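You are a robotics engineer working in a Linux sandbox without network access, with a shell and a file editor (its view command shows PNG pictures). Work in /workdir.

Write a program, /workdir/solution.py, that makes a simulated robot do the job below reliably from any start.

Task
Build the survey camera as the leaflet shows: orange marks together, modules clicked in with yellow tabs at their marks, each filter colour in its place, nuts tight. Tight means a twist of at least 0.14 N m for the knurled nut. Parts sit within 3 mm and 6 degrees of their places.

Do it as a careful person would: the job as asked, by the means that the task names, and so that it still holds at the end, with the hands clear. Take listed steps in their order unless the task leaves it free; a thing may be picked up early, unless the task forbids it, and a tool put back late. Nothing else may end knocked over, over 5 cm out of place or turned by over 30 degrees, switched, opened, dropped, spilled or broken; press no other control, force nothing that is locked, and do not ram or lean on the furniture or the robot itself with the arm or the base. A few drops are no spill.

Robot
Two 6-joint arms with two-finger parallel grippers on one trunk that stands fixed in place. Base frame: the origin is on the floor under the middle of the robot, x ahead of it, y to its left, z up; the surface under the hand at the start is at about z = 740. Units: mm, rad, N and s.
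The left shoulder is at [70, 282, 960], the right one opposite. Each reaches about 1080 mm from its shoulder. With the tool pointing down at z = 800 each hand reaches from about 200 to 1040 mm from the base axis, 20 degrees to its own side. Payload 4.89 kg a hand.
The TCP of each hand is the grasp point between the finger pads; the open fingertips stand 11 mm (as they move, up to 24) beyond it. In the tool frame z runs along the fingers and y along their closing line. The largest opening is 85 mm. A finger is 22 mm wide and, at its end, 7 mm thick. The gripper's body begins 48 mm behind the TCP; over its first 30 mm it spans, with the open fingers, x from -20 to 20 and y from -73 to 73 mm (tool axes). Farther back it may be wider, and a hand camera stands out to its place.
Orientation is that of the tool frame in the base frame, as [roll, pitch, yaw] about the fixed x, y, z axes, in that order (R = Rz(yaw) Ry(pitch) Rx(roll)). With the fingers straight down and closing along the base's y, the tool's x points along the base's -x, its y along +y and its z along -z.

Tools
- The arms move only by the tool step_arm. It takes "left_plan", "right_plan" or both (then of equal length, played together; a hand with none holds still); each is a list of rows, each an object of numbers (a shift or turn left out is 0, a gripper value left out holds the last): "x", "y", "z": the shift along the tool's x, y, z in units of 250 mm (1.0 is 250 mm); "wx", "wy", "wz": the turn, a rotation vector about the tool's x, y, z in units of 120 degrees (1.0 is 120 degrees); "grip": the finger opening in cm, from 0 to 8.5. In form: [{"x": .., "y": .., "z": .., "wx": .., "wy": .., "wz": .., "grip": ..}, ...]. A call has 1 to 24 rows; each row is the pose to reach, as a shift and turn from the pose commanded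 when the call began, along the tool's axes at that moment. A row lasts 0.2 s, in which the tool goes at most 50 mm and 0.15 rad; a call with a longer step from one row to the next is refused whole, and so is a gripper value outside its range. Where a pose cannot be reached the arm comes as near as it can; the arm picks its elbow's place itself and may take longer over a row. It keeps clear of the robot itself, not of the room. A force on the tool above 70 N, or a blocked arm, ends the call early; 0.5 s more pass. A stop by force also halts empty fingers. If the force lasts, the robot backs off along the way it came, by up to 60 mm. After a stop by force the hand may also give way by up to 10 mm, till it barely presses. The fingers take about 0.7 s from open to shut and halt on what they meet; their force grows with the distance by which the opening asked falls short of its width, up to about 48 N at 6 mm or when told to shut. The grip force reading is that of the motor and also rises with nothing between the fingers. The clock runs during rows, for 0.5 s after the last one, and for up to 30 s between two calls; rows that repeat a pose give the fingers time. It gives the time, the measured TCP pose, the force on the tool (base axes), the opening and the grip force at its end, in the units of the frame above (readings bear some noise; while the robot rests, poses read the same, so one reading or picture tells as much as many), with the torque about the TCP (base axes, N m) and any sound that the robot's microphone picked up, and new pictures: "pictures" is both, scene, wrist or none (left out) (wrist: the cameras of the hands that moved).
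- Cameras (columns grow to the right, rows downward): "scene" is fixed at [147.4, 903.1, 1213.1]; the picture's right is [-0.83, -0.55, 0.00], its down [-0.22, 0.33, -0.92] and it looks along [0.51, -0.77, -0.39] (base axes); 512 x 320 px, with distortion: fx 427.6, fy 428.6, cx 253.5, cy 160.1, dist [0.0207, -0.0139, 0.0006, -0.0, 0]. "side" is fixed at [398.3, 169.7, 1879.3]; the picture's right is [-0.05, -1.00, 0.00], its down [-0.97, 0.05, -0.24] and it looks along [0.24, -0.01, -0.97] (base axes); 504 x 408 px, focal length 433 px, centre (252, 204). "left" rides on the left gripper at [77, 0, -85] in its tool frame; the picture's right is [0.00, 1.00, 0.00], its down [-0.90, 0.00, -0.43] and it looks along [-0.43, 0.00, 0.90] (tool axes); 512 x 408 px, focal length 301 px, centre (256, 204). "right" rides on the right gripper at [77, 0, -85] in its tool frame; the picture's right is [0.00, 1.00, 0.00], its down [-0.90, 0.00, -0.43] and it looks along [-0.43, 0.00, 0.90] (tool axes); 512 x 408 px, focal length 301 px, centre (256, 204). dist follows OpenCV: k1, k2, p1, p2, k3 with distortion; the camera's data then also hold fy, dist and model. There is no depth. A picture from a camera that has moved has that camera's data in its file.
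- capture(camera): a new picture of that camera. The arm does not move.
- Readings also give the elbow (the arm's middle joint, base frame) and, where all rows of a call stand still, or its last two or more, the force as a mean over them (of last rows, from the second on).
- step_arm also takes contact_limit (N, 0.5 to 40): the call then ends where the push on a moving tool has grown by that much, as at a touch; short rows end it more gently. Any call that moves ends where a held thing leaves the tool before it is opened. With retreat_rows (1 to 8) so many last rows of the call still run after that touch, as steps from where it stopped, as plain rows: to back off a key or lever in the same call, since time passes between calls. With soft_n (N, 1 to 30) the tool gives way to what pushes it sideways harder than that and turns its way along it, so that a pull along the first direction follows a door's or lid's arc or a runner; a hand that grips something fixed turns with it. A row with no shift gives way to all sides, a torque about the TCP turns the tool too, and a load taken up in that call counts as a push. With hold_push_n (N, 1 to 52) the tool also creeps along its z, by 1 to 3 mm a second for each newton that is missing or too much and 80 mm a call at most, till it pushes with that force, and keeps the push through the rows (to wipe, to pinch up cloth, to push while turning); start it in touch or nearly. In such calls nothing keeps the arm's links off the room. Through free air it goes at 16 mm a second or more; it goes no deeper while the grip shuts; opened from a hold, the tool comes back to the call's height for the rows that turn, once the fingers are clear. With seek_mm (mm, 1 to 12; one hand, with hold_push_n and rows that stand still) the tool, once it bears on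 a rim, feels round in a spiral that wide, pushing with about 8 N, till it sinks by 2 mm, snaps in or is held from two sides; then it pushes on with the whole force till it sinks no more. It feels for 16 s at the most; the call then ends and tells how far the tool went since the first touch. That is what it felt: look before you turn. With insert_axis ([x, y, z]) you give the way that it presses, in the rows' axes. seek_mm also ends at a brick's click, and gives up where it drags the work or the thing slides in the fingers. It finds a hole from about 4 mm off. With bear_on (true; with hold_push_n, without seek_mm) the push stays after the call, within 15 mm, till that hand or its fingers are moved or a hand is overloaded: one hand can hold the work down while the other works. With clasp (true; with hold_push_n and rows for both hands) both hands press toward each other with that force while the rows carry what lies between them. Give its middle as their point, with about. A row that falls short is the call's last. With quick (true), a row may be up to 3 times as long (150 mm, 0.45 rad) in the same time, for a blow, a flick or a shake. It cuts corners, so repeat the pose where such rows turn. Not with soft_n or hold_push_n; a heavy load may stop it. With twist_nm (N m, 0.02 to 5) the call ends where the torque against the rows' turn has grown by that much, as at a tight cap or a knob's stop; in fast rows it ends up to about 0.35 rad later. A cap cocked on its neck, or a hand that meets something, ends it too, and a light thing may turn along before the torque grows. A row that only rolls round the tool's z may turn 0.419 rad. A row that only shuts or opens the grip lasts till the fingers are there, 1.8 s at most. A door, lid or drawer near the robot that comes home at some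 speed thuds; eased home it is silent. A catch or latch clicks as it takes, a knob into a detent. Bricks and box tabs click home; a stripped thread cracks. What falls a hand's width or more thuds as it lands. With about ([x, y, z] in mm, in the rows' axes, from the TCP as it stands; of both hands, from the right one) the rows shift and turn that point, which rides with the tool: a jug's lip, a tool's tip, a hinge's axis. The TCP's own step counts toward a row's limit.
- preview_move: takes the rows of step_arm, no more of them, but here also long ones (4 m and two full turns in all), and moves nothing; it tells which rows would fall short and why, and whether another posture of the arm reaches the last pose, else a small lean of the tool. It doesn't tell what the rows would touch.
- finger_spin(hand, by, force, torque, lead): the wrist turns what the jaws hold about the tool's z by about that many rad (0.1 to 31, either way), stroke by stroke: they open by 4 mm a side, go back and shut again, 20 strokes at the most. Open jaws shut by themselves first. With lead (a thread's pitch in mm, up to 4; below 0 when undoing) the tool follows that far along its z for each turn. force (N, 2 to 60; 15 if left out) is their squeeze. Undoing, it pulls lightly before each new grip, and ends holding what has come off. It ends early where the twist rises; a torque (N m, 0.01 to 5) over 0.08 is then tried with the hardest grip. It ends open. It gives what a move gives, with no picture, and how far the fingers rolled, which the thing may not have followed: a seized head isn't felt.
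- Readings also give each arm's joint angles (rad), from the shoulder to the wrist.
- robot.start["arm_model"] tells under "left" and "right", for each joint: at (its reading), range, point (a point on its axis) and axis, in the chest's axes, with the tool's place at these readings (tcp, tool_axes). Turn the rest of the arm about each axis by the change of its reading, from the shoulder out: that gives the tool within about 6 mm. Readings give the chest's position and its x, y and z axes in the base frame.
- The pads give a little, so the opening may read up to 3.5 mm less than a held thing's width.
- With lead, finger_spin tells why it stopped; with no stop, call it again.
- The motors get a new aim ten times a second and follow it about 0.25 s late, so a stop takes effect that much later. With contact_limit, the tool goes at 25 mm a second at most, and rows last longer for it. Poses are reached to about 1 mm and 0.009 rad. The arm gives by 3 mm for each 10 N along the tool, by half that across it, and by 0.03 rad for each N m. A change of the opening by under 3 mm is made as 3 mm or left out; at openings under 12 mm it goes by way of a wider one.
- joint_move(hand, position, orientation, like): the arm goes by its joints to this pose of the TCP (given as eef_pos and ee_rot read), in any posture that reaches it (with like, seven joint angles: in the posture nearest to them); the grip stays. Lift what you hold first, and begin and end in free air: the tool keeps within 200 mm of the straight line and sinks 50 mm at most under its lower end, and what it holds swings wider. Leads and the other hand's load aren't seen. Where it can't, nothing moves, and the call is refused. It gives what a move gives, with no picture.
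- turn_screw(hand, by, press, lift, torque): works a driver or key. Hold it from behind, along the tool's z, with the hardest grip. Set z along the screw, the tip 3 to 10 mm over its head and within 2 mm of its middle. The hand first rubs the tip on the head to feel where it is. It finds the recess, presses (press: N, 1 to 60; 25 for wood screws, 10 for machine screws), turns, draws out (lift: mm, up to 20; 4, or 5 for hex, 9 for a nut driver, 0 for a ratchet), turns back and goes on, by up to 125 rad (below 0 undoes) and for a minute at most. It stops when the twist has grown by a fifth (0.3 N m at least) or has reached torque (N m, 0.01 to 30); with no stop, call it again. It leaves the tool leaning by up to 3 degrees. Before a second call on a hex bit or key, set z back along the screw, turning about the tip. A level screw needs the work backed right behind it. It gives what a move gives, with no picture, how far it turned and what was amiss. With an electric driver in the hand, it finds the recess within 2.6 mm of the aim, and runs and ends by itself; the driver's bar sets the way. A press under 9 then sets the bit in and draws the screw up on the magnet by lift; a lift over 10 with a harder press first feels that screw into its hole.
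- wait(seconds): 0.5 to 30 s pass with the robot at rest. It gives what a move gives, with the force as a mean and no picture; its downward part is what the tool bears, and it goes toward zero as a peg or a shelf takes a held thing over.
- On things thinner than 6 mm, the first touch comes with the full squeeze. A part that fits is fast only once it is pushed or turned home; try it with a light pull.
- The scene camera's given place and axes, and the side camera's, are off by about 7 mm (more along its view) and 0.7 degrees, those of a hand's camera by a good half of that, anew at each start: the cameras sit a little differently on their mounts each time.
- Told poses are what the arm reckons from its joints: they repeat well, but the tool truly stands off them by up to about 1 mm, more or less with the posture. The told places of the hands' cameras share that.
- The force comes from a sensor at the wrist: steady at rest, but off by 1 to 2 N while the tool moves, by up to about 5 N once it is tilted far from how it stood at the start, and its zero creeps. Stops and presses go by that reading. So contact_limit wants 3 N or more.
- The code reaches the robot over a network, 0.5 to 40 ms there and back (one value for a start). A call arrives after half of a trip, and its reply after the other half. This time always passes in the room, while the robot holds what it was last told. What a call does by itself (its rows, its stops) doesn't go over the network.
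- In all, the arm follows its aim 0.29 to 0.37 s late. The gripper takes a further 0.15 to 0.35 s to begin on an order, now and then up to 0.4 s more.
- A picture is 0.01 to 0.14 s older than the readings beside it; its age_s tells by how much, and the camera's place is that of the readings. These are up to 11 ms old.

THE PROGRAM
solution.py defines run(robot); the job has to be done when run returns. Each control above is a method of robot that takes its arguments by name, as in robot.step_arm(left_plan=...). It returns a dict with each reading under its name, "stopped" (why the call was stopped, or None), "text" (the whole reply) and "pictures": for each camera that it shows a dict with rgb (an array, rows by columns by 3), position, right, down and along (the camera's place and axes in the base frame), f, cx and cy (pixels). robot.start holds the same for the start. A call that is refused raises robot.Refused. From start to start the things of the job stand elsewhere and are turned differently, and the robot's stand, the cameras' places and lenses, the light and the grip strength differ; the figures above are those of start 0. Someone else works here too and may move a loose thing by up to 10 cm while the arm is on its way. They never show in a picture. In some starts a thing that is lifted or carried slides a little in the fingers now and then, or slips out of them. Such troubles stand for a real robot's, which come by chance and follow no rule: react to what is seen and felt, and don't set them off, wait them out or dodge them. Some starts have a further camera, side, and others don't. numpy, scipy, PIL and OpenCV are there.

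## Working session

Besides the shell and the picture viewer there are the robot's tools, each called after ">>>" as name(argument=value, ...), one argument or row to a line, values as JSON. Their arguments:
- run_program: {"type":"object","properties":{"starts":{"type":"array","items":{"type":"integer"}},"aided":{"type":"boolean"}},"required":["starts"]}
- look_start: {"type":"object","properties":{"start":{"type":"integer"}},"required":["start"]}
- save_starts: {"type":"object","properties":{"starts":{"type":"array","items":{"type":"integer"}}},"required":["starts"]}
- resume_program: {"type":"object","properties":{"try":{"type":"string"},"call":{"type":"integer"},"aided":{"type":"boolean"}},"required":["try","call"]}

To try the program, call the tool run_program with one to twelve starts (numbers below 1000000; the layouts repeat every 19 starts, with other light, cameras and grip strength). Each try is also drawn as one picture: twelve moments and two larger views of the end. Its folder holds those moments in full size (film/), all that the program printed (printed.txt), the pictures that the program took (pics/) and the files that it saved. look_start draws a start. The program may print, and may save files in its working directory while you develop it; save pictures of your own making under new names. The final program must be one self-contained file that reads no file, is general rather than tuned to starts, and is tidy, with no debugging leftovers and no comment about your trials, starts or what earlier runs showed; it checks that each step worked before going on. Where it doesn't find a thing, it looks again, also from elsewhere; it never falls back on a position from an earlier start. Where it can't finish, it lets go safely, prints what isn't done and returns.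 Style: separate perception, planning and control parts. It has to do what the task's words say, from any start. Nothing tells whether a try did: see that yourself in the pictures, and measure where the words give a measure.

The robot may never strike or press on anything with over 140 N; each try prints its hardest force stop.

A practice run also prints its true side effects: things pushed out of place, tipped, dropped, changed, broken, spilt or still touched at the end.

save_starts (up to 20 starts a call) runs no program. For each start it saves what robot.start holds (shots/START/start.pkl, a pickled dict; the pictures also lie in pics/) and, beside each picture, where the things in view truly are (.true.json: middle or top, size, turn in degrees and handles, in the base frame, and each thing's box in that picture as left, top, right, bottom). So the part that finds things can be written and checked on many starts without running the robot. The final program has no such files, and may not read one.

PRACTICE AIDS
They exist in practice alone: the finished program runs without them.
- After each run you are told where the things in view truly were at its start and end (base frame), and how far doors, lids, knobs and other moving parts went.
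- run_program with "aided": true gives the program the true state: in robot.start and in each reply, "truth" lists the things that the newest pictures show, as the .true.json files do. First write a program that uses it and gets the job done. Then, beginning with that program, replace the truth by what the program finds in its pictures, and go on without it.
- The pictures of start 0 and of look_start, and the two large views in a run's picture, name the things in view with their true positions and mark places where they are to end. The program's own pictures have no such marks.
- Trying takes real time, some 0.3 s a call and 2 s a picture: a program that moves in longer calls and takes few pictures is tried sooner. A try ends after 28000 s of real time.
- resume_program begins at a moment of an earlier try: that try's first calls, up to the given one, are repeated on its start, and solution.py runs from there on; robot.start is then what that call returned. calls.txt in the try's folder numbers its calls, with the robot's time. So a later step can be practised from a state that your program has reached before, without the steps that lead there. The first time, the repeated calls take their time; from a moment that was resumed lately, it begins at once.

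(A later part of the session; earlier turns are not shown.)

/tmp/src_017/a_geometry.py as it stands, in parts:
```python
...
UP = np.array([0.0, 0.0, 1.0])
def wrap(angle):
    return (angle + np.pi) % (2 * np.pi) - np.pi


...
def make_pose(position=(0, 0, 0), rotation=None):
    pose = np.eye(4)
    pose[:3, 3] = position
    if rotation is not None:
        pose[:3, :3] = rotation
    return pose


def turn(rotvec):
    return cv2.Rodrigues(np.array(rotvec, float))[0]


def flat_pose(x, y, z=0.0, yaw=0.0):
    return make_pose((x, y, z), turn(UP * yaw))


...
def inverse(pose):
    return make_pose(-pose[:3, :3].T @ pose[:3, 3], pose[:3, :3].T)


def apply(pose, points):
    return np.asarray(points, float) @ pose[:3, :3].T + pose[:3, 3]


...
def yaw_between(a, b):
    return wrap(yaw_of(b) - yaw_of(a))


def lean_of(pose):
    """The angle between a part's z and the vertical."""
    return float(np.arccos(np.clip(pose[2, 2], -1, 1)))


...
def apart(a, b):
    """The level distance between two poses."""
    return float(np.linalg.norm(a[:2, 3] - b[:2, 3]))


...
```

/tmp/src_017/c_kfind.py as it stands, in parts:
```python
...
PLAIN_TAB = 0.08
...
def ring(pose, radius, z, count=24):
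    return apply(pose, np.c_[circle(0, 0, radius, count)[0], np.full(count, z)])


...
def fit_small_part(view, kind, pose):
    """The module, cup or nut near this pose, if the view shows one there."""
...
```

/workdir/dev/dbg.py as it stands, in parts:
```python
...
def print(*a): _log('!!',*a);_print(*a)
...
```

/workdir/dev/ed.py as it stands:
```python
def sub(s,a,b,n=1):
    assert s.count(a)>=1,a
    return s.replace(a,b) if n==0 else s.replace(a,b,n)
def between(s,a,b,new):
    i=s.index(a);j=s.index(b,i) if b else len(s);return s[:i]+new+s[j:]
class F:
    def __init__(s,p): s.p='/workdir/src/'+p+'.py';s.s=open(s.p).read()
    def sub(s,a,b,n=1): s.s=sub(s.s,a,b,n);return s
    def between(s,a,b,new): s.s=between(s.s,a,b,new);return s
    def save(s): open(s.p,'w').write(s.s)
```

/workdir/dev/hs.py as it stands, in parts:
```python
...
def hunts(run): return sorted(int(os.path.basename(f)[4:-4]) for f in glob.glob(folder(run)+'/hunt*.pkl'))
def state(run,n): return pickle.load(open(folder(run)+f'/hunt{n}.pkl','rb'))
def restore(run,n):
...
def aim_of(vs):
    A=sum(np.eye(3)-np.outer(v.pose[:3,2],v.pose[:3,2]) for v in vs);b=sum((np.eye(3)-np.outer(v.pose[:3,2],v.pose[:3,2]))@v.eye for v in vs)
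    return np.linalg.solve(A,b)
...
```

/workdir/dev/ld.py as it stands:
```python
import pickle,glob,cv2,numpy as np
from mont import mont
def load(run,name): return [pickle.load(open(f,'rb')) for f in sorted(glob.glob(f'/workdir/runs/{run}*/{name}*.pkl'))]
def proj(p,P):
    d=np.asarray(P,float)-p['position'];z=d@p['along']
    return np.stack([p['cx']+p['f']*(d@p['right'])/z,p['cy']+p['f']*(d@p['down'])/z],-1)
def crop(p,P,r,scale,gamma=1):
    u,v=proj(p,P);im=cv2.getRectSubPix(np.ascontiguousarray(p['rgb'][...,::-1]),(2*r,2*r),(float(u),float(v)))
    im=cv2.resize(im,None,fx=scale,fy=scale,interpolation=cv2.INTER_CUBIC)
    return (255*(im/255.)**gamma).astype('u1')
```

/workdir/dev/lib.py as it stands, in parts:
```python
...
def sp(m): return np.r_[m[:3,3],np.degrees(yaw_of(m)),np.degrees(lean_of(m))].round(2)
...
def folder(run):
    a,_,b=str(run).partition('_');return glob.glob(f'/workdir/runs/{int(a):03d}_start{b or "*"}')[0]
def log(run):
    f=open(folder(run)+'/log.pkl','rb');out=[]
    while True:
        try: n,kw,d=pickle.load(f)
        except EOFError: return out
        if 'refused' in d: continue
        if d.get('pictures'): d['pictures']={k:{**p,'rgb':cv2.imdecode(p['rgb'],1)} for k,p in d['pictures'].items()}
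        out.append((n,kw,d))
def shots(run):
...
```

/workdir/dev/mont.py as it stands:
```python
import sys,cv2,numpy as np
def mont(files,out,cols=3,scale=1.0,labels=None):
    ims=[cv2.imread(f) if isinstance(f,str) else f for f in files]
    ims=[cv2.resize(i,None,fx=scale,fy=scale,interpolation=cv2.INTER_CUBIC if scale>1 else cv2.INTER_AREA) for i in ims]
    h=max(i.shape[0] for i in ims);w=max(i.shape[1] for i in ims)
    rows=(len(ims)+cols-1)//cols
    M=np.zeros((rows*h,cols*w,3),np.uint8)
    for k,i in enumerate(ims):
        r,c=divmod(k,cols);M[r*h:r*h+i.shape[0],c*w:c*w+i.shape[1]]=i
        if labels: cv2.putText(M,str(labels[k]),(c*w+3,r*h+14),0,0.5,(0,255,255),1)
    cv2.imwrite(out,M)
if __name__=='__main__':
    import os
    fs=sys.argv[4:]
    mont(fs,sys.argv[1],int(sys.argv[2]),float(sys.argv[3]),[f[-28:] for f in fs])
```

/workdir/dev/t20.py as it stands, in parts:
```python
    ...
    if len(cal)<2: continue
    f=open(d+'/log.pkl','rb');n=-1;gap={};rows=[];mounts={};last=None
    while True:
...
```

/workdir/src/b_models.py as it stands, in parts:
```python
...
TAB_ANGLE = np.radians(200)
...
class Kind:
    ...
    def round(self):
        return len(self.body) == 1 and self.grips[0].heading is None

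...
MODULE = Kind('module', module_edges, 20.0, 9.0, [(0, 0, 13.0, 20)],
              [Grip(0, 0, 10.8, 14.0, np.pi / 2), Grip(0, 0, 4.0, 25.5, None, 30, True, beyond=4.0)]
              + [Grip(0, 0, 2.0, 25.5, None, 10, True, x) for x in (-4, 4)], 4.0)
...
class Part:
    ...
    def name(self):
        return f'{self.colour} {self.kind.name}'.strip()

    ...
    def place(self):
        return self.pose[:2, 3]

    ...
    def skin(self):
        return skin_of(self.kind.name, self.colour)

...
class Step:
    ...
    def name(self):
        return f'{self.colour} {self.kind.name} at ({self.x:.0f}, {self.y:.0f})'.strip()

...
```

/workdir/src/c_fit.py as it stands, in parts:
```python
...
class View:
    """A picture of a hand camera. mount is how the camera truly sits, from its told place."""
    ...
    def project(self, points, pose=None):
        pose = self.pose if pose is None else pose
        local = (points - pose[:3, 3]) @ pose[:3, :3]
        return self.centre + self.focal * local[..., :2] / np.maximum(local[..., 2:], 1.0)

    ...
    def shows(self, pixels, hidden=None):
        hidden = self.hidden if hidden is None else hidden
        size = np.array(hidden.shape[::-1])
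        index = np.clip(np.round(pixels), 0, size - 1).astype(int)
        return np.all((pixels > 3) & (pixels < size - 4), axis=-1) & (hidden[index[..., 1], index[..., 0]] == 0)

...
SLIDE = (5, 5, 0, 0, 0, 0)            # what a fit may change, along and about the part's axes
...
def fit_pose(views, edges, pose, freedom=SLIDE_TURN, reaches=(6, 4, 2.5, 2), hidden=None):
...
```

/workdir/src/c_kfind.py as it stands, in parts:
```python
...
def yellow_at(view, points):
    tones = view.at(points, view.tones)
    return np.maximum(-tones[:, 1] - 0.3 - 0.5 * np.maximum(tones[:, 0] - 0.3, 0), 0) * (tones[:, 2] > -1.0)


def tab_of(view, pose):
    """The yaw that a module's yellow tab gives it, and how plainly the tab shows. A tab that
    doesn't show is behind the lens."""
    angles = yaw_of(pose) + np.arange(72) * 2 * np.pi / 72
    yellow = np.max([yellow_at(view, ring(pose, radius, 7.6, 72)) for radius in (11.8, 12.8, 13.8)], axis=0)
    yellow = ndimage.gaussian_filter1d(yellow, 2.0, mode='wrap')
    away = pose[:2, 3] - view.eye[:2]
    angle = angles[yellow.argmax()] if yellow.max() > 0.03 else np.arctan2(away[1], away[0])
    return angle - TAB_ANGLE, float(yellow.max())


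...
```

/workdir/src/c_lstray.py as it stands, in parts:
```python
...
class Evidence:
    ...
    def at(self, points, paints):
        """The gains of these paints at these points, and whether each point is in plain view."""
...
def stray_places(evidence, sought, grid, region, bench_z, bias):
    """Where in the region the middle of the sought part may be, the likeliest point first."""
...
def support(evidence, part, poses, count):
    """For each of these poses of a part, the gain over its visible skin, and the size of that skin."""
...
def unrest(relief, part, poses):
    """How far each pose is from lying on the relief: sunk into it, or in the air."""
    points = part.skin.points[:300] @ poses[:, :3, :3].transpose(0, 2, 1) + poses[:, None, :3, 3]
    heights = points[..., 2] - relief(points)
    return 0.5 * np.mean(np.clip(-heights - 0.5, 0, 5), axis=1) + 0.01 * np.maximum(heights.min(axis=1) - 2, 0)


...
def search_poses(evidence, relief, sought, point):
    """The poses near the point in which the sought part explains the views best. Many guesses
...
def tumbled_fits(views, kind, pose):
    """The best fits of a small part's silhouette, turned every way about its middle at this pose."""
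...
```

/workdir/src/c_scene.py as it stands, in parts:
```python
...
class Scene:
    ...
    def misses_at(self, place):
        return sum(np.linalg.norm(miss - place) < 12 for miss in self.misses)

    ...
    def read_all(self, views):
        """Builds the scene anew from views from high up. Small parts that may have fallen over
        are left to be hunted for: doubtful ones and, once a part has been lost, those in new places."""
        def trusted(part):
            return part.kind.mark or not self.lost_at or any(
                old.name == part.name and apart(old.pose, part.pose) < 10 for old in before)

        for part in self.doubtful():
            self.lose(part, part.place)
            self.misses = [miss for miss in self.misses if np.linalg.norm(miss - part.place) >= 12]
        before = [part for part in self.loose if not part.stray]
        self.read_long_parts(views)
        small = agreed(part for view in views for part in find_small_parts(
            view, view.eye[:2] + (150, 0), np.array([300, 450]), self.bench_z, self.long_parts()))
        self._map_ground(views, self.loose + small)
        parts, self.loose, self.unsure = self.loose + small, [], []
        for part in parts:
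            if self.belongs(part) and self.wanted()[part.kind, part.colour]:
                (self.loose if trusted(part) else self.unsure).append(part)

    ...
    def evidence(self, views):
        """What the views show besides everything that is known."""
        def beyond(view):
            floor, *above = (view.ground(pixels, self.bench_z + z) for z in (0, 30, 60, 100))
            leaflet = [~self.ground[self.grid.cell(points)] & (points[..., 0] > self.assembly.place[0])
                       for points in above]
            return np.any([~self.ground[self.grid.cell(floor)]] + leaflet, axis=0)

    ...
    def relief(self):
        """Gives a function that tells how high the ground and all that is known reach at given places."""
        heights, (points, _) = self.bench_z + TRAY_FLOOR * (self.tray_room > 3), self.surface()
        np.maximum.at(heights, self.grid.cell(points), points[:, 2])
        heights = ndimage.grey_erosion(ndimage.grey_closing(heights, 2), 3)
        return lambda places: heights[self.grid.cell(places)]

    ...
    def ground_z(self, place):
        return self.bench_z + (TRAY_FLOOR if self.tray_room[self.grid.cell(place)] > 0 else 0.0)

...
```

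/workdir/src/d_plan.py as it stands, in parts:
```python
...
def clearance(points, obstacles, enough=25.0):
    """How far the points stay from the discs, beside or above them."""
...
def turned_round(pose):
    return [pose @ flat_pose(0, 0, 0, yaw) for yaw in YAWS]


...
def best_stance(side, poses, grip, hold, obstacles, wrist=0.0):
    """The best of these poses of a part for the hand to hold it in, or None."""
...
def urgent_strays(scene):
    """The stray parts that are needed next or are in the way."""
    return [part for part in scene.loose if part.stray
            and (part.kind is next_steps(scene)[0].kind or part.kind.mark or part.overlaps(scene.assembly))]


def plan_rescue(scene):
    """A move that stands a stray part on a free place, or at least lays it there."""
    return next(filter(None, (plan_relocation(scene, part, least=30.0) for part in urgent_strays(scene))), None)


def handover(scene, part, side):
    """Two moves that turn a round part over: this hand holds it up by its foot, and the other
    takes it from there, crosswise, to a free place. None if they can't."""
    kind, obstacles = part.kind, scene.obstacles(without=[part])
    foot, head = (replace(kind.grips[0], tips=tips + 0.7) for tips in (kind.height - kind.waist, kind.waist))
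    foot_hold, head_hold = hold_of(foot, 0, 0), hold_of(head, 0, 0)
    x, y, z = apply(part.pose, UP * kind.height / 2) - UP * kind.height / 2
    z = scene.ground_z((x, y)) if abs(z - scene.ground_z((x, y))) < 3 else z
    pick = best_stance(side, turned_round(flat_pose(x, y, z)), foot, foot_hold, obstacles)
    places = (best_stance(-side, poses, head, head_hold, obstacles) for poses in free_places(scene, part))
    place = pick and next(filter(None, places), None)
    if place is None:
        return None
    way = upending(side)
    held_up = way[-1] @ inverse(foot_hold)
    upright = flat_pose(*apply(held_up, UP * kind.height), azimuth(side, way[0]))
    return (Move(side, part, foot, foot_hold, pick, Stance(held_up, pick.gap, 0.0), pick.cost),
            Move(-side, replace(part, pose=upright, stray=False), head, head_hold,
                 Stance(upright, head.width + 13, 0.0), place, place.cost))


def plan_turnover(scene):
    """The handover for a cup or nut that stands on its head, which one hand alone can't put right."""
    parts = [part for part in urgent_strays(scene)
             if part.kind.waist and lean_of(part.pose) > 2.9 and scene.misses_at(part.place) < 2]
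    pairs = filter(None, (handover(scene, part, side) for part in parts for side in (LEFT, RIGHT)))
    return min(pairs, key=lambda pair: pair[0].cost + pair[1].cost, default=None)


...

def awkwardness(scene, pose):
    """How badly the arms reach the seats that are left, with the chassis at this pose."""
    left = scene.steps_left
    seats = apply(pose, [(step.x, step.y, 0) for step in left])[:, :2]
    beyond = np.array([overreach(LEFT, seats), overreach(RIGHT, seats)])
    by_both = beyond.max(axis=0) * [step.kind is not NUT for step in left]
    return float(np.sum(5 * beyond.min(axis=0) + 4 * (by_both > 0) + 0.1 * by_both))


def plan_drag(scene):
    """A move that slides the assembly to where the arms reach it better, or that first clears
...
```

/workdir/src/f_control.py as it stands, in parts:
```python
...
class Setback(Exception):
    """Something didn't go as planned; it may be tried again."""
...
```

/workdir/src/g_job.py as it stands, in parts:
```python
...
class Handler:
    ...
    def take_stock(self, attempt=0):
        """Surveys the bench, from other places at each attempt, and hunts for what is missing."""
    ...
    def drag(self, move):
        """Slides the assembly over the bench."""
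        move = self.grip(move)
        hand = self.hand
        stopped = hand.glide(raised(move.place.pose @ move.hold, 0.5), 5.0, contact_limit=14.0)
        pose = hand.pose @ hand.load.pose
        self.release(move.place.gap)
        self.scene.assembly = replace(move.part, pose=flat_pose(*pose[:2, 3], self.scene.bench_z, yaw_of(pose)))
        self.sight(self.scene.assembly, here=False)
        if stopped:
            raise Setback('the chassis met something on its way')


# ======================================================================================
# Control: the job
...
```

```bash
cd /workdir/dev; cat > t21.py <<'E'
from lib import *
D=pickle.load(open('/tmp/mods.pkl','rb'));R=np.random.default_rng(0);res=[]
if len(sys.argv)>1: exec(open(sys.argv[1]).read())
for i,(run,n,p,gap,mount,mods,bz) in enumerate(D):
    v=View({**p,'rgb':cv2.imdecode(p['rgb'],1)},gap,mount)
    for c,yaw in mods:
        z=bz+(8 if c[2]>754 else 0);true=flat_pose(c[0],c[1],z,np.radians(yaw))
        if v.shows(v.project(ring(true,15,9))).mean()<1 or v.shows(v.project(ring(true,7,20))).mean()<1: continue
        part=fit_small_part(v,MODULE,flat_pose(c[0]+R.normal(0,1),c[1]+R.normal(0,1),z))
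        away=true[:2,3]-v.eye[:2];rel=wrap(np.radians(yaw)+TAB_ANGLE-np.arctan2(away[1],away[0]))
        slope=np.degrees(np.arctan2(np.linalg.norm(away),v.eye[2]-z))
        res.append((i,c[0],c[1],abs(np.degrees(rel)),slope,*( (part.mark,np.degrees(yaw_between(true,part.pose)),part.score,apart(true,part.pose)) if part else (-1,0,0,0))))
r=np.array(res);np.save('/tmp/t21.npy',r);print(len(r),'none',(r[:,5]<0).sum())
ok=r[r[:,5]>=0]
for lo,hi in((0,.03),(.03,.08),(.08,.12),(.12,.2),(.2,.3),(.3,.5),(.5,9)):
    m=ok[(ok[:,5]>=lo)&(ok[:,5]<hi)];e=abs(m[:,6])
    if len(m): print(lo,hi,len(m),'err pct',np.percentile(e,[50,90,99,100]).round(1),'rel',np.percentile(m[:,3],[10,50,90]).round(),'slope',np.percentile(m[:,4],[10,50,90]).round())
h=ok[(ok[:,4]<32)&(ok[:,3]>45)];print('should show',len(h),np.percentile(h[:,5],[0,1,5,25,50]).round(2),'err',np.percentile(abs(h[:,6]),[50,90,99,100]).round(1))
E
time python3 t21.py
```

```text
470 none 13
0 0.03 29 err pct [ 6.1 24.4 44.3 51.2] rel [ 9. 15. 30.] slope [23. 26. 33.]
0.03 0.08 7 err pct [2.2 4.7 5.3 5.4] rel [12. 27. 46.] slope [22. 24. 32.]
0.08 0.12 8 err pct [2.1 3.3 3.3 3.4] rel [18. 58. 70.] slope [22. 23. 26.]
0.12 0.2 39 err pct [1.  3.4 5.3 5.4] rel [ 25.  72. 111.] slope [19. 22. 24.]
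0.2 0.3 125 err pct [0.7 2.  4.6 5.1] rel [ 38.  90. 112.] slope [11. 22. 25.]
0.3 0.5 189 err pct [0.7 1.9 4.4 4.6] rel [ 64. 107. 149.] slope [10. 23. 32.]
0.5 9 60 err pct [0.4 1.2 3.1 3.7] rel [ 71. 143. 176.] slope [16. 24. 32.]
should show 361 [0.09 0.11 0.16 0.25 0.33] err [0.7 2.  4.7 5.4]
real	0m16.859s
user	0m16.098s
sys	0m0.633s
```

```bash
cd /workdir/dev; cat > t22.py <<'E'
from lib import *
D=pickle.load(open('/tmp/mods.pkl','rb'));R=np.random.default_rng(0)
S=shots('20_55');st=pickle.load(open(sorted(glob.glob(folder('20_55')+'/hunt*.pkl'))[0],'rb'))
for k in(213,558,601,644,648,681,684,718,721):
    h,p,g=S[k];D.append(('55',k,{**p,'rgb':cv2.imencode('.png',p['rgb'])[1]},g,st['mounts'][h],[((603,202,750),144) if k<610 else((630,114,750),139)],740.9))
def lin(t):
    r,b=np.exp(t[:,0]),np.exp(t[:,1]);g=np.exp(t[:,2])*3/(1+r+b);return r*g,g,b*g
V={'old':lambda t:np.maximum(-t[:,1]-.3-.5*np.maximum(t[:,0]-.3,0),0)*(t[:,2]>-1),
'off.15':lambda t:np.maximum(-t[:,1]-.15-.5*np.maximum(t[:,0]-.3,0),0)*(t[:,2]>-1),
'off.1r':lambda t:np.maximum(-t[:,1]-.1-.5*np.maximum(t[:,0]-.2,0),0)*(t[:,2]>-1),
'off.05w':lambda t:np.maximum(-t[:,1]-.05-.5*np.maximum(t[:,0]-.2,0),0)*np.exp(np.minimum(t[:,2]+.3,0)),
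'lin':lambda t:np.maximum(-.3*lin(t)[0]+1.42*lin(t)[1]-1.12*lin(t)[2],0),
'gb':lambda t:np.maximum(-t[:,1]-.3*t[:,0],0)*np.exp(np.minimum(t[:,2]+.3,0)),
}
res={k:[] for k in V};meta=[]
for run,n,p,gap,mount,mods,bz in D:
    v=View({**p,'rgb':cv2.imdecode(p['rgb'],1)},gap,mount)
    for c,yaw in mods:
        z=bz+(8 if c[2]>754 else 0);true=flat_pose(c[0],c[1],z,np.radians(yaw))
        if v.shows(v.project(ring(true,15,9))).mean()<1 or v.shows(v.project(ring(true,7,20))).mean()<1: continue
        pose=fit_pose([v],MODULE.edges,true,SLIDE,(4,2.5,2)).pose
        away=true[:2,3]-v.eye[:2];rel=wrap(np.radians(yaw)+TAB_ANGLE-np.arctan2(away[1],away[0]))
        meta.append((abs(np.degrees(rel)),np.degrees(np.arctan2(np.linalg.norm(away),v.eye[2]-z)),run=='55'))
        near=abs(wrap(np.arange(72)*2*np.pi/72-TAB_ANGLE))
        for k,f in V.items():
            y=ndimage.gaussian_filter1d(np.max([f(v.at(ring(pose,r,7.6,72),v.tones)) for r in(11.8,12.8,13.8)],axis=0),2.,mode='wrap')
            res[k].append((y[near<.3].max(),y[near>.8].max()))
m=np.array(meta);sh=(m[:,0]>45)&(m[:,1]<32);hid=m[:,0]<=45
for k,r in res.items():
    r=np.array(r);print(k,'true',np.percentile(r[sh,0],[0,1,5,50]).round(3),'false',np.percentile(r[:,1],[50,90,99,100]).round(3),'hid',np.percentile(r[hid,0],[10,25,50]).round(2),'55:',r[m[:,2]>0,0].round(2))
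E
python3 t22.py
```

```text
old true [0.    0.044 0.135 0.327] false [0.    0.    0.001 0.813] hid [0.   0.   0.05] 55: [0.   0.3  0.1  0.03 0.28 0.06 0.06 0.06 0.08]
off.15 true [0.    0.121 0.267 0.466] false [0.    0.    0.017 0.941] hid [0.   0.02 0.15] 55: [0.08 0.44 0.23 0.14 0.41 0.17 0.17 0.18 0.21]
off.1r true [0.    0.153 0.308 0.502] false [0.    0.001 0.022 0.984] hid [0.   0.03 0.19] 55: [0.12 0.49 0.27 0.18 0.45 0.22 0.22 0.22 0.25]
off.05w true [0.    0.187 0.353 0.541] false [0.    0.009 0.055 1.016] hid [0.   0.03 0.23] 55: [0.16 0.5  0.31 0.22 0.46 0.26 0.26 0.27 0.3 ]
lin true [0.    0.153 0.354 0.555] false [0.01  0.053 0.082 0.843] hid [0.01 0.03 0.23] 55: [0.17 0.39 0.36 0.23 0.36 0.27 0.28 0.28 0.32]
gb true [0.    0.196 0.367 0.542] false [0.012 0.064 0.086 1.026] hid [0.01 0.04 0.24] 55: [0.18 0.5  0.33 0.24 0.46 0.27 0.28 0.28 0.31]
```

```bash
cd /workdir/dev; python3 - <<'E'
from ed import *
F('c_kfind').sub("np.maximum(-tones[:, 1] - 0.3 - 0.5 * np.maximum(tones[:, 0] - 0.3, 0), 0)","np.maximum(-tones[:, 1] - 0.1 - 0.5 * np.maximum(tones[:, 0] - 0.2, 0), 0)").sub("yellow.max() > 0.03","yellow.max() > PLAIN_TAB / 2").save()
E
python3 t21.py; cat > t23.py <<'E'
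from hs import *
run=sys.argv[1];P=np.array([float(x) for x in sys.argv[2:5]])
for n in hunts(run):
    if n<int(sys.argv[5]) or n>int(sys.argv[6]): continue
    sc,views,sought,groups,mk=restore(run,n)
    pts=sc.stray_places(views,sought)
    print(n,'rank',[i for i,p in enumerate(pts) if np.linalg.norm(p[:2]-P[:2])<25],[p.round().astype(int).tolist() for p in pts[:4]],end=' | ')
    for g in groups:
        vs=[mk(k) for k in g];a=aim_of(vs)
        if np.linalg.norm(a[:2]-P[:2])<30:
            ev=sc.evidence(vs);rel=sc.relief();poses=search_poses(ev,rel,sought,a)
            def mg(pose):
                gain,size=support(ev,sought,pose[None],sought.skin.exposed.shape[1]);return float(gain[0]/(size[0]+.05)-unrest(rel,sought,pose[None])[0])
            fit=max(tumbled_fits(vs,sought.kind,poses[0]),key=lambda f:f.score+mg(f.pose))
            print('visited',sp(poses[0]),round(mg(poses[0]),2),sp(fit.pose),round(fit.score,2),round(mg(fit.pose),2),end='')
    print(flush=True)
E
python3 t23.py 20_62 790 5 748 600 1060
```

```text
470 none 13
0 0.03 17 err pct [ 5.4 24.8 47.2 51.2] rel [ 9. 15. 33.] slope [26. 31. 33.]
0.03 0.08 9 err pct [ 2.4  5.9 12.3 13. ] rel [ 9. 14. 26.] slope [22. 24. 26.]
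0.08 0.12 3 err pct [1.3 2.  2.1 2.2] rel [20. 29. 40.] slope [25. 32. 32.]
0.12 0.2 6 err pct [1.2 2.6 3.3 3.4] rel [11. 19. 40.] slope [22. 23. 27.]
0.2 0.3 12 err pct [2.1 4.1 5.3 5.4] rel [12. 58. 71.] slope [22. 23. 24.]
0.3 0.5 189 err pct [0.8 2.3 4.9 5.1] rel [ 36.  90. 112.] slope [12. 22. 25.]
0.5 9 221 err pct [0.6 1.6 3.9 4.5] rel [ 68. 110. 164.] slope [11. 23. 32.]
should show 361 [0.2  0.27 0.33 0.43 0.51] err [0.7 2.  4.7 5.4]
603 rank [0] [[788, 0, 753], [710, 6, 746], [740, -6, 753], [680, 142, 746]] | visited [ 787.49   -4.06  743.41 -170.75   31.98] 0.66 [788.92  -6.3  748.85   8.85  85.85] 0.39 0.68
742 rank [0, 1, 4] [[786, 4, 753], [774, 22, 795], [776, -38, 746], [830, -6, 753]] | visited [785.71   1.12 742.85 135.02  15.12] 0.67 [783.6    0.05 744.79  -1.45  34.45] 0.37 0.67visited [784.99   0.5  744.12 -66.56  28.39] 0.63 [784.32   4.71 745.31  22.37  55.16] 0.52 0.57
781 rank [0] [[790, 4, 746], [832, 10, 746], [774, -40, 746], [792, -112, 746]] | visited [783.07   0.07 746.54 -66.23  35.19] 0.62 [783.06   0.06 745.1  -15.34  34.73] 0.42 0.62
829 rank [0] [[790, 0, 746], [758, 22, 795], [680, 200, 746], [866, 10, 746]] | visited [786.35   3.37 742.97 132.08  16.7 ] 0.7 [787.75   8.52 752.8  -38.09 100.87] 0.42 0.67
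877 rank [1, 8] [[864, 10, 746], [792, 2, 746], [838, 10, 746], [832, -12, 795]] | visited [784.93   0.06 744.87 -43.79  30.36] 0.64 [ 777.      4.36  753.71 -136.86  110.27] 0.42 0.62
924 rank [6] [[678, 54, 753], [812, -46, 746], [670, 120, 781], [746, 10, 746]] | 
973 rank [] [[744, -40, 746], [712, 10, 746], [770, -72, 746], [680, 240, 746]] | 
1023 rank [1] [[756, 10, 746], [792, 4, 746], [896, 10, 746], [968, 10, 746]] | 
1053 rank [9] [[684, -12, 795], [684, -36, 788], [616, -160, 795], [770, -110, 746]] | 
```

```bash
cd /workdir/dev; cat > t24.py <<'E'
from hs import *
import hs
for run in sys.argv[1:]:
    L=None
    hn=hunts(run)
    if run=='20_61': hn=hn[:12]
    for n in hn:
        if state(run,n)['sought'][0] in('board','cover'): continue
        if L is None:
            L=[];f=open(folder(run)+'/log.pkl','rb')
            while True:
                try: nm,kw,d=pickle.load(f)
                except EOFError: break
                if 'refused' not in d: L.append(d.get('truth'))
        sc,views,sought,groups,mk=restore(run,n)
        for g in groups:
            vs=[mk(k) for k in g];a=aim_of(vs)
            ev=sc.evidence(vs);rel=sc.relief();poses=search_poses(ev,rel,sought,a)
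            def mg(pose):
                gain,size=support(ev,sought,pose[None],sought.skin.exposed.shape[1]);return float(gain[0]/(size[0]+.05)-unrest(rel,sought,pose[None])[0])
            fit=max(tumbled_fits(vs,sought.kind,poses[0]),key=lambda f:f.score+mg(f.pose))
            mid=apply(fit.pose,UP*sought.kind.height/2)
            T=[(np.linalg.norm(np.array(t['centre'])-mid),t['name']) for k in g for t in L[k] or []]
            d,nm=min(T) if T else (999,'')
            print(run,n,sought.name.replace(' ','_'),round(fit.score,2),round(mg(fit.pose),2),round(d),nm.replace(' ','_'),flush=True)
E
(python3 t24.py 20_55 20_56 20_57 20_58 20_59 > /tmp/t24a.txt 2>&1 &) ; (python3 t24.py 20_60 20_61 20_62 20_63 20_64 > /tmp/t24b.txt 2>&1 &) ; sleep 2; python3 - <<'E'
from ed import *
F('d_plan').sub('''    x, y, z = apply(part.pose, UP * kind.height / 2) - UP * kind.height / 2
    z = scene.ground_z((x, y)) if abs(z - scene.ground_z((x, y))) < 3 else z
    pick = best_stance(side, turned_round(flat_pose(x, y, z)), foot, foot_hold, obstacles)
''','''    x, y, _ = apply(part.pose, UP * kind.height / 2)
    pick = best_stance(side, turned_round(flat_pose(x, y, scene.ground_z((x, y)))), foot, foot_hold, obstacles)
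''').sub('''    """The handover for a cup or nut that stands on its head, which one hand alone can't put right."""
    parts = [part for part in urgent_strays(scene)
             if part.kind.waist and lean_of(part.pose) > 2.9 and scene.misses_at(part.place) < 2]
''','''    """The handover for a cup or nut that stands on its head on open ground, which one hand
    alone can't put right."""
    parts = [part for part in urgent_strays(scene)
             if part.kind.waist and lean_of(part.pose) > 2.9 and scene.misses_at(part.place) < 2
             and abs(part.pose[2, 3] - part.kind.height - scene.ground_z(part.place)) < 3]
''').sub('''    """How badly the arms reach the seats that are left, with the chassis at this pose."""
''','''    """How badly the arms reach the seats that are left, and the strays beside the chassis, with
    the chassis at this pose."""
''').sub('''    return float(np.sum(5 * beyond.min(axis=0) + 4 * (by_both > 0) + 0.1 * by_both))
''','''    crowding = sum(4 * max(40 - beside(pose, part), 0) for part in urgent_strays(scene)
                   if beside(scene.assembly.pose, part) > 0)
    return float(np.sum(5 * beyond.min(axis=0) + 4 * (by_both > 0) + 0.1 * by_both)) + crowding
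''').sub('''def awkwardness(scene, pose):''','''def beside(chassis, part):
    """How far a part's middle lies outside the walls of the chassis at this pose."""
    return float(np.max(np.abs(apply(inverse(chassis), part.pose[:3, 3])[:2]) - (83, 53)))


def awkwardness(scene, pose):''').save()
E
grep -n "in_the_way" ../src/d_plan.py
```

```text
451:        in_the_way = [part for part in small if clearance(part.pose[None, :3, 3], swept, 50.0) < part.kind.radius + 14]
452:        cost = efforts[index] + 12 * len(in_the_way) + max(20 - room_of(way[-1]), 0)
454:            move = (plan_relocation(scene, in_the_way[0], swept) if in_the_way
```

```bash
cd /workdir/dev; python3 - <<'E'
from ed import *
F('d_plan').sub('''        in_the_way = [part for part in small if clearance(part.pose[None, :3, 3], swept, 50.0) < part.kind.radius + 14]
''','''        in_the_way = [part for part in small if clearance(part.pose[None, :3, 3], swept, 50.0) < part.kind.radius + 14
                      and not (part.stray and all(beside(pose, part) > beside(start, part) - 1 for pose in way))]
''').save()
F('c_scene').sub('''        before = [part for part in self.loose if not part.stray]
''','''        before = [part for part in self.loose if not part.stray]
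        self.unsure = [part for part in self.loose if part.stray]
''').sub("parts, self.loose, self.unsure = self.loose + small, [], []","parts, self.loose = self.loose + small, []").save()
F('g_job').sub('''            raise Setback('the chassis met something on its way')
''','''            raise Setback('the chassis met something on its way')
        if any(part.stray for part in self.scene.loose):
            self.take_stock()
''').save()
E
cat > t25.py <<'E'
from hs import *
import time
sc,views,sought,groups,mk=restore('20_62',1023)
for pose in (make_pose((793,0,748),turn(np.radians(83)*np.array([np.cos(1.5),np.sin(1.5),0]))),flat_pose(784,4,745)@make_pose(rotation=turn((.5,.5,0)))):
    sc.loose=[replace(sought,pose=pose)];t=time.time()
    print(plan_rescue(sc),time.time()-t);m=plan_drag(sc);print(m and (m.side,sp(m.pick.pose),sp(m.place.pose),m.cost),time.time()-t)
    if m:
        A=sc.assembly;sc.assembly=replace(A,pose=m.place.pose);r=plan_rescue(sc);print(r and (sp(r.place.pose),r.cost));sc.assembly=A
E
python3 t25.py
```

```text
None 10.76443862915039
(-1, array([787.32, -58.24, 740.08, 176.88,   0.  ]), array([787.32, -98.24, 740.08, 176.88,   0.  ]), np.float64(3.2730531293993703)) 11.72891116142273
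(array([784.  ,  66.  , 757.07, -43.91,  38.  ]), np.float64(366.0745996148878))
None 16.41835927963257
(-1, array([787.32, -58.24, 740.08, 176.88,   0.  ]), array([767.32, -88.24, 740.08, 176.88,   0.  ]), np.float64(3.3681133153580656)) 17.48870611190796
(array([784.  ,  66.  , 748.08, -60.  ,   0.  ]), np.float64(212.9622965601905))
```

```bash
cd /workdir/dev; cat > t26.py <<'E'
from lib import *
ims=[];names=[]
for d in sorted(glob.glob('/workdir/runs/020_start*')+glob.glob('/workdir/runs/017_start*'))[:18]:
    f=open(d+'/log.pkl','rb');best=None
    for n in range(41):
        name,kw,r=pickle.load(f)
        if name=='capture':
            p=r['pictures'][kw['camera']];lf=[t for t in r.get('truth') or [] if 'leaflet' in t['name'] or 'card' in t['name'] or 'sheet' in t['name']]
            v=View({**p,'rgb':cv2.imdecode(p['rgb'],1)},85,np.eye(4))
            for t in lf:
                c=np.array(t['centre'],float)
                if abs(c[1])>400: continue
                u=v.project(c);s=np.linalg.norm(c-v.eye)+np.linalg.norm(u-(256,204))
                if best is None or s<best[0]: best=(s,v,u)
    if best:
        _,v,u=best;u=np.round(u).astype(int).clip(0,(511,407));im=cv2.copyMakeBorder(v.rgb[...,::-1].astype('u1'),80,80,120,120,cv2.BORDER_CONSTANT)[u[1]:u[1]+160,u[0]:u[0]+240];ims.append(cv2.resize(im[::-1,::-1],None,fx=1.5,fy=1.5));names.append(d[-2:])
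print(len(ims),{t['name'] for t in r.get('truth') or []})
if ims: mont(ims,'/workdir/v/a.png',4,1.0,names)
E
python3 t26.py
```

```text
0 {'filter cup', 'camera chassis', 'camera cover', 'sensor module', 'sensor board', 'knurled nut'}
```

```bash
cd /workdir/dev; python3 - <<'E'
from lib import *
ims=[];names=[]
for d in sorted(glob.glob('/workdir/runs/020_start*')+glob.glob('/workdir/runs/017_start*'))[:18]:
    f=open(d+'/log.pkl','rb');best=None;caps=[];ch=None
    for n in range(41):
        name,kw,r=pickle.load(f)
        if name=='capture':
            p=r['pictures'][kw['camera']];caps.append(View({**p,'rgb':cv2.imdecode(p['rgb'],1)},85,np.eye(4)))
            ch=ch or next((t['centre'] for t in r.get('truth') or [] if 'chassis' in t['name'] and abs(t['centre'][1])<300),None)
    c=np.array([ch[0]+170,ch[1],800.])
    v=min(caps,key=lambda v:np.linalg.norm(c-v.eye)+1.5*np.linalg.norm(v.project(c)-(256,330)))
    u=np.round(v.project(c)).astype(int).clip(0,(511,407));im=cv2.copyMakeBorder(v.rgb[...,::-1].astype('u1'),90,90,140,140,cv2.BORDER_CONSTANT)[u[1]:u[1]+180,u[0]:u[0]+280];ims.append(cv2.resize(im[::-1,::-1],None,fx=1.3,fy=1.3));names.append(d[-2:])
mont(ims,'/workdir/v/a.png',4,1.0,names)
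E
```

```text
(no output)
```

View /workdir/v/a.png

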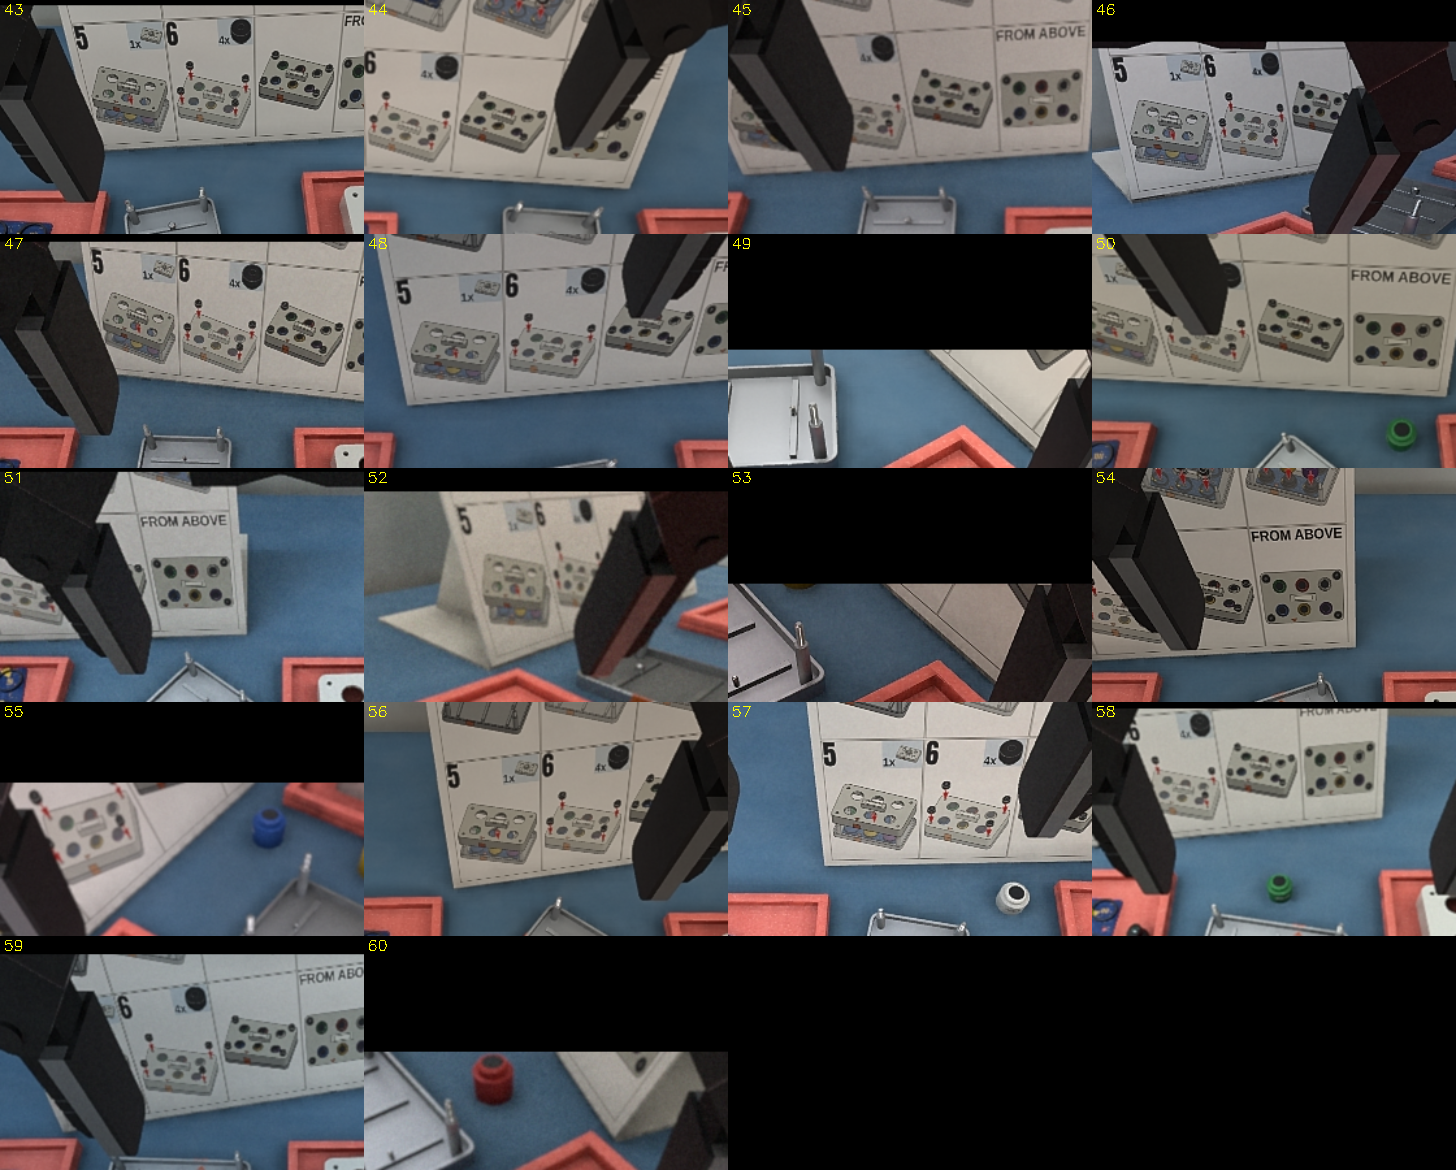

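```bash
cd /workdir; awk 'length>120{print FILENAME":"FNR": "length": "$0}' src/*.py; cat src/[a-y]_*.py > /tmp/all.py; python3 - <<'E'
import ast,re,collections
s=open('/tmp/all.py').read();t=ast.parse(s)
words=collections.Counter(re.findall(r'[A-Za-z_]\w*',s))
for n in ast.walk(t):
    if isinstance(n,(ast.FunctionDef,ast.ClassDef)) and words[n.name]<2: print('unused def',n.name)
    if isinstance(n,ast.Assign):
        for g in n.targets:
            for x in ast.walk(g):
                if isinstance(x,ast.Name) and words[x.id]<2: print('unused',x.id)
                if isinstance(x,ast.Attribute) and words[x.attr]<2: print('unused attr',x.attr)
    if isinstance(n,ast.FunctionDef):
        used={x.id for x in ast.walk(n) if isinstance(x,ast.Name) and isinstance(x.ctx,ast.Load)}
        for a in n.args.args:
            if a.arg not in used and a.arg!='self': print('unused arg',n.name,a.arg)
        for x in ast.walk(n):
            if isinstance(x,ast.Name) and isinstance(x.ctx,ast.Store) and x.id not in used and x.id!='_': print('unused local',n.name,x.id)
E
grep -n "hidden" src/*.py | grep -v "^src/c_fit"; cat /tmp/t24a.txt /tmp/t24b.txt | wc -l
```

```text
src/b_models.py:360: 122:              [Grip(0, 0, 27.5, 14.5, 0.0), Grip(0, 0, 27.5, 50.0, np.pi / 2, 20)], 13.0, [(-23, -46, 25), (-23, -48, 25)])
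src/b_models.py:368: 124:            [Grip(0, 0, 3.0, 17.2), Grip(0, 0, 9.1, 17.2, None, 90, True), Grip(0, 0, 7.0, 17.2, None, 30, True, beyond=3.0)]
src/b_models.py:457: 124:                    guide=frame if filled else board, mark=CHASSIS.mark + [(x, y, z + BOARD_SEAT) for x, y, z in BOARD.mark])
src/c_lstray.py:142: 124:     starts = [make_pose(apply(pose, middle), Rotation.align_vectors([axis], [UP])[0].as_matrix()) @ flat_pose(*-middle, yaw)
src/c_scene.py:67: 122:         return np.vstack([self.fixtures] + [part.discs() for part in [self.assembly] + self.loose if part not in without])
src/c_scene.py:110: 124:         post = np.vstack([ring(np.eye(4), 4.0, -z, 10) for z in np.arange(0, TRAY_RIM, 1.5)] + [ring(np.eye(4), 2.0, 0, 6)])
src/c_scene.py:113: 124:                 np.concatenate([np.full(len(rims), list(PAINTS).index('tray rim'))] + [part.skin.paints for part in parts]))
src/c_scene.py:161: 124:         return apart(part.pose, self.assembly.pose) < STATION and (self.tray_room if on_tray else self.bench_room)[cell] > 0
src/c_scene.py:171: 125:         self.loose = [part for part in self.loose if part.kind.mark or part.stray or part in seen or not is_gone(view, part)]
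src/d_plan.py:106: 123:     across = [drawn_back(scene, side, over(tool), points) for tool in sweep(side, over(start), over(end), 0.9 * step)[:-1]]
src/d_plan.py:205: 125:         tilts = ANY_TILTS if grip.beyond else TILTS if part.stray else TILTS[:{NUT: 1, MODULE: 5}.get(step and step.kind, 9)]
src/d_plan.py:334: 129:     usable = fitting.any(axis=1) & (distances >= least) & (np.linalg.norm(places - scene.assembly.place, axis=1) < STATION - 200)
src/d_plan.py:441: 123:     efforts = [DRAG_EFFORT + 0.1 * apart(start, pose) + 25 * abs(rotvec_between(start, pose)[2]) + awkwardness(scene, pose)
unused local likely_poses total
unused local likely_poses total
unused local _map_trays count
src/c_lstray.py:27:    keys = np.full(view.hidden.shape, nothing, np.float32)
src/c_lstray.py:58:        unhidden = np.linalg.norm(points - self.view.eye, axis=-1) < self.distance[rows, columns] + 3
src/c_lstray.py:59:        return self.gains[paints, rows, columns], self.view.shows(pixels) & unhidden
src/c_scene.py:123:        pixels, known = np.moveaxis(np.indices(views[0].hidden.shape)[::-1], 0, -1), self.surface()
src/c_scene.py:209:        """Maps bench, trays and leaflet. Ground that is hidden now stays as it was seen before."""
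src/g_job.py:53:            view.paint(view.hidden, hull_of(self.hand.load.kind, view.tool @ self.hand.load.pose, margin=2.5))
17
```

```bash
cd /workdir; cp -r src /tmp/src_021pre; grep -n "kind\.mark" src/*.py | cut -c1-175
```

```text
src/b_models.py:439:              for step in done if step.kind.mark is None]
src/c_kfind.py:72:        spots = np.array(kind.mark, float)
src/c_kfind.py:267:    part = fit_long_part(view, step.kind, seat) if step.kind.mark else fit_small_part(view, step.kind, seat)
src/c_lstray.py:120:                      random.normal(0, 0.25 if kind.mark else 1.4, (guesses, 3)) * (1, 1, 0))
src/c_lstray.py:156:    if not kind.mark:
src/c_scene.py:63:        return [part for part in [self.assembly] + self.loose if part and part.kind.mark]
src/c_scene.py:81:        parts = [part for step in self.steps_left if step.kind.mark for part in self._search(views, step.kind)]
src/c_scene.py:88:            return part.kind.mark or not self.lost_at or any(
src/c_scene.py:151:        if not (standing and not part.kind.mark and any(self.refind(view, part, 30) for view in near)):
src/c_scene.py:168:                old = [other for other in self.loose if not other.kind.mark and apart(other.pose, part.pose) < 12]
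src/c_scene.py:171:        self.loose = [part for part in self.loose if part.kind.mark or part.stray or part in seen or not is_gone(view, part)]
src/c_scene.py:176:        if part.kind.mark:
src/d_plan.py:201:    holds = list(pinches(part)) if part.stray and not part.kind.mark else []
src/d_plan.py:360:            and (part.kind is next_steps(scene)[0].kind or part.kind.mark or part.overlaps(scene.assembly))]
src/d_plan.py:402:                  if not other.kind.mark and 0 < apart(part.pose, other.pose) < part.kind.radius + 45]
src/d_plan.py:429:    small = [part for part in scene.loose if not part.kind.mark]
src/g_job.py:135:            if seen and (seen.kind.mark is None or seen.mark > PLAIN_MARK):
src/g_job.py:266:        if step.kind.mark:
src/g_job.py:270:        if not step.kind.mark:
```

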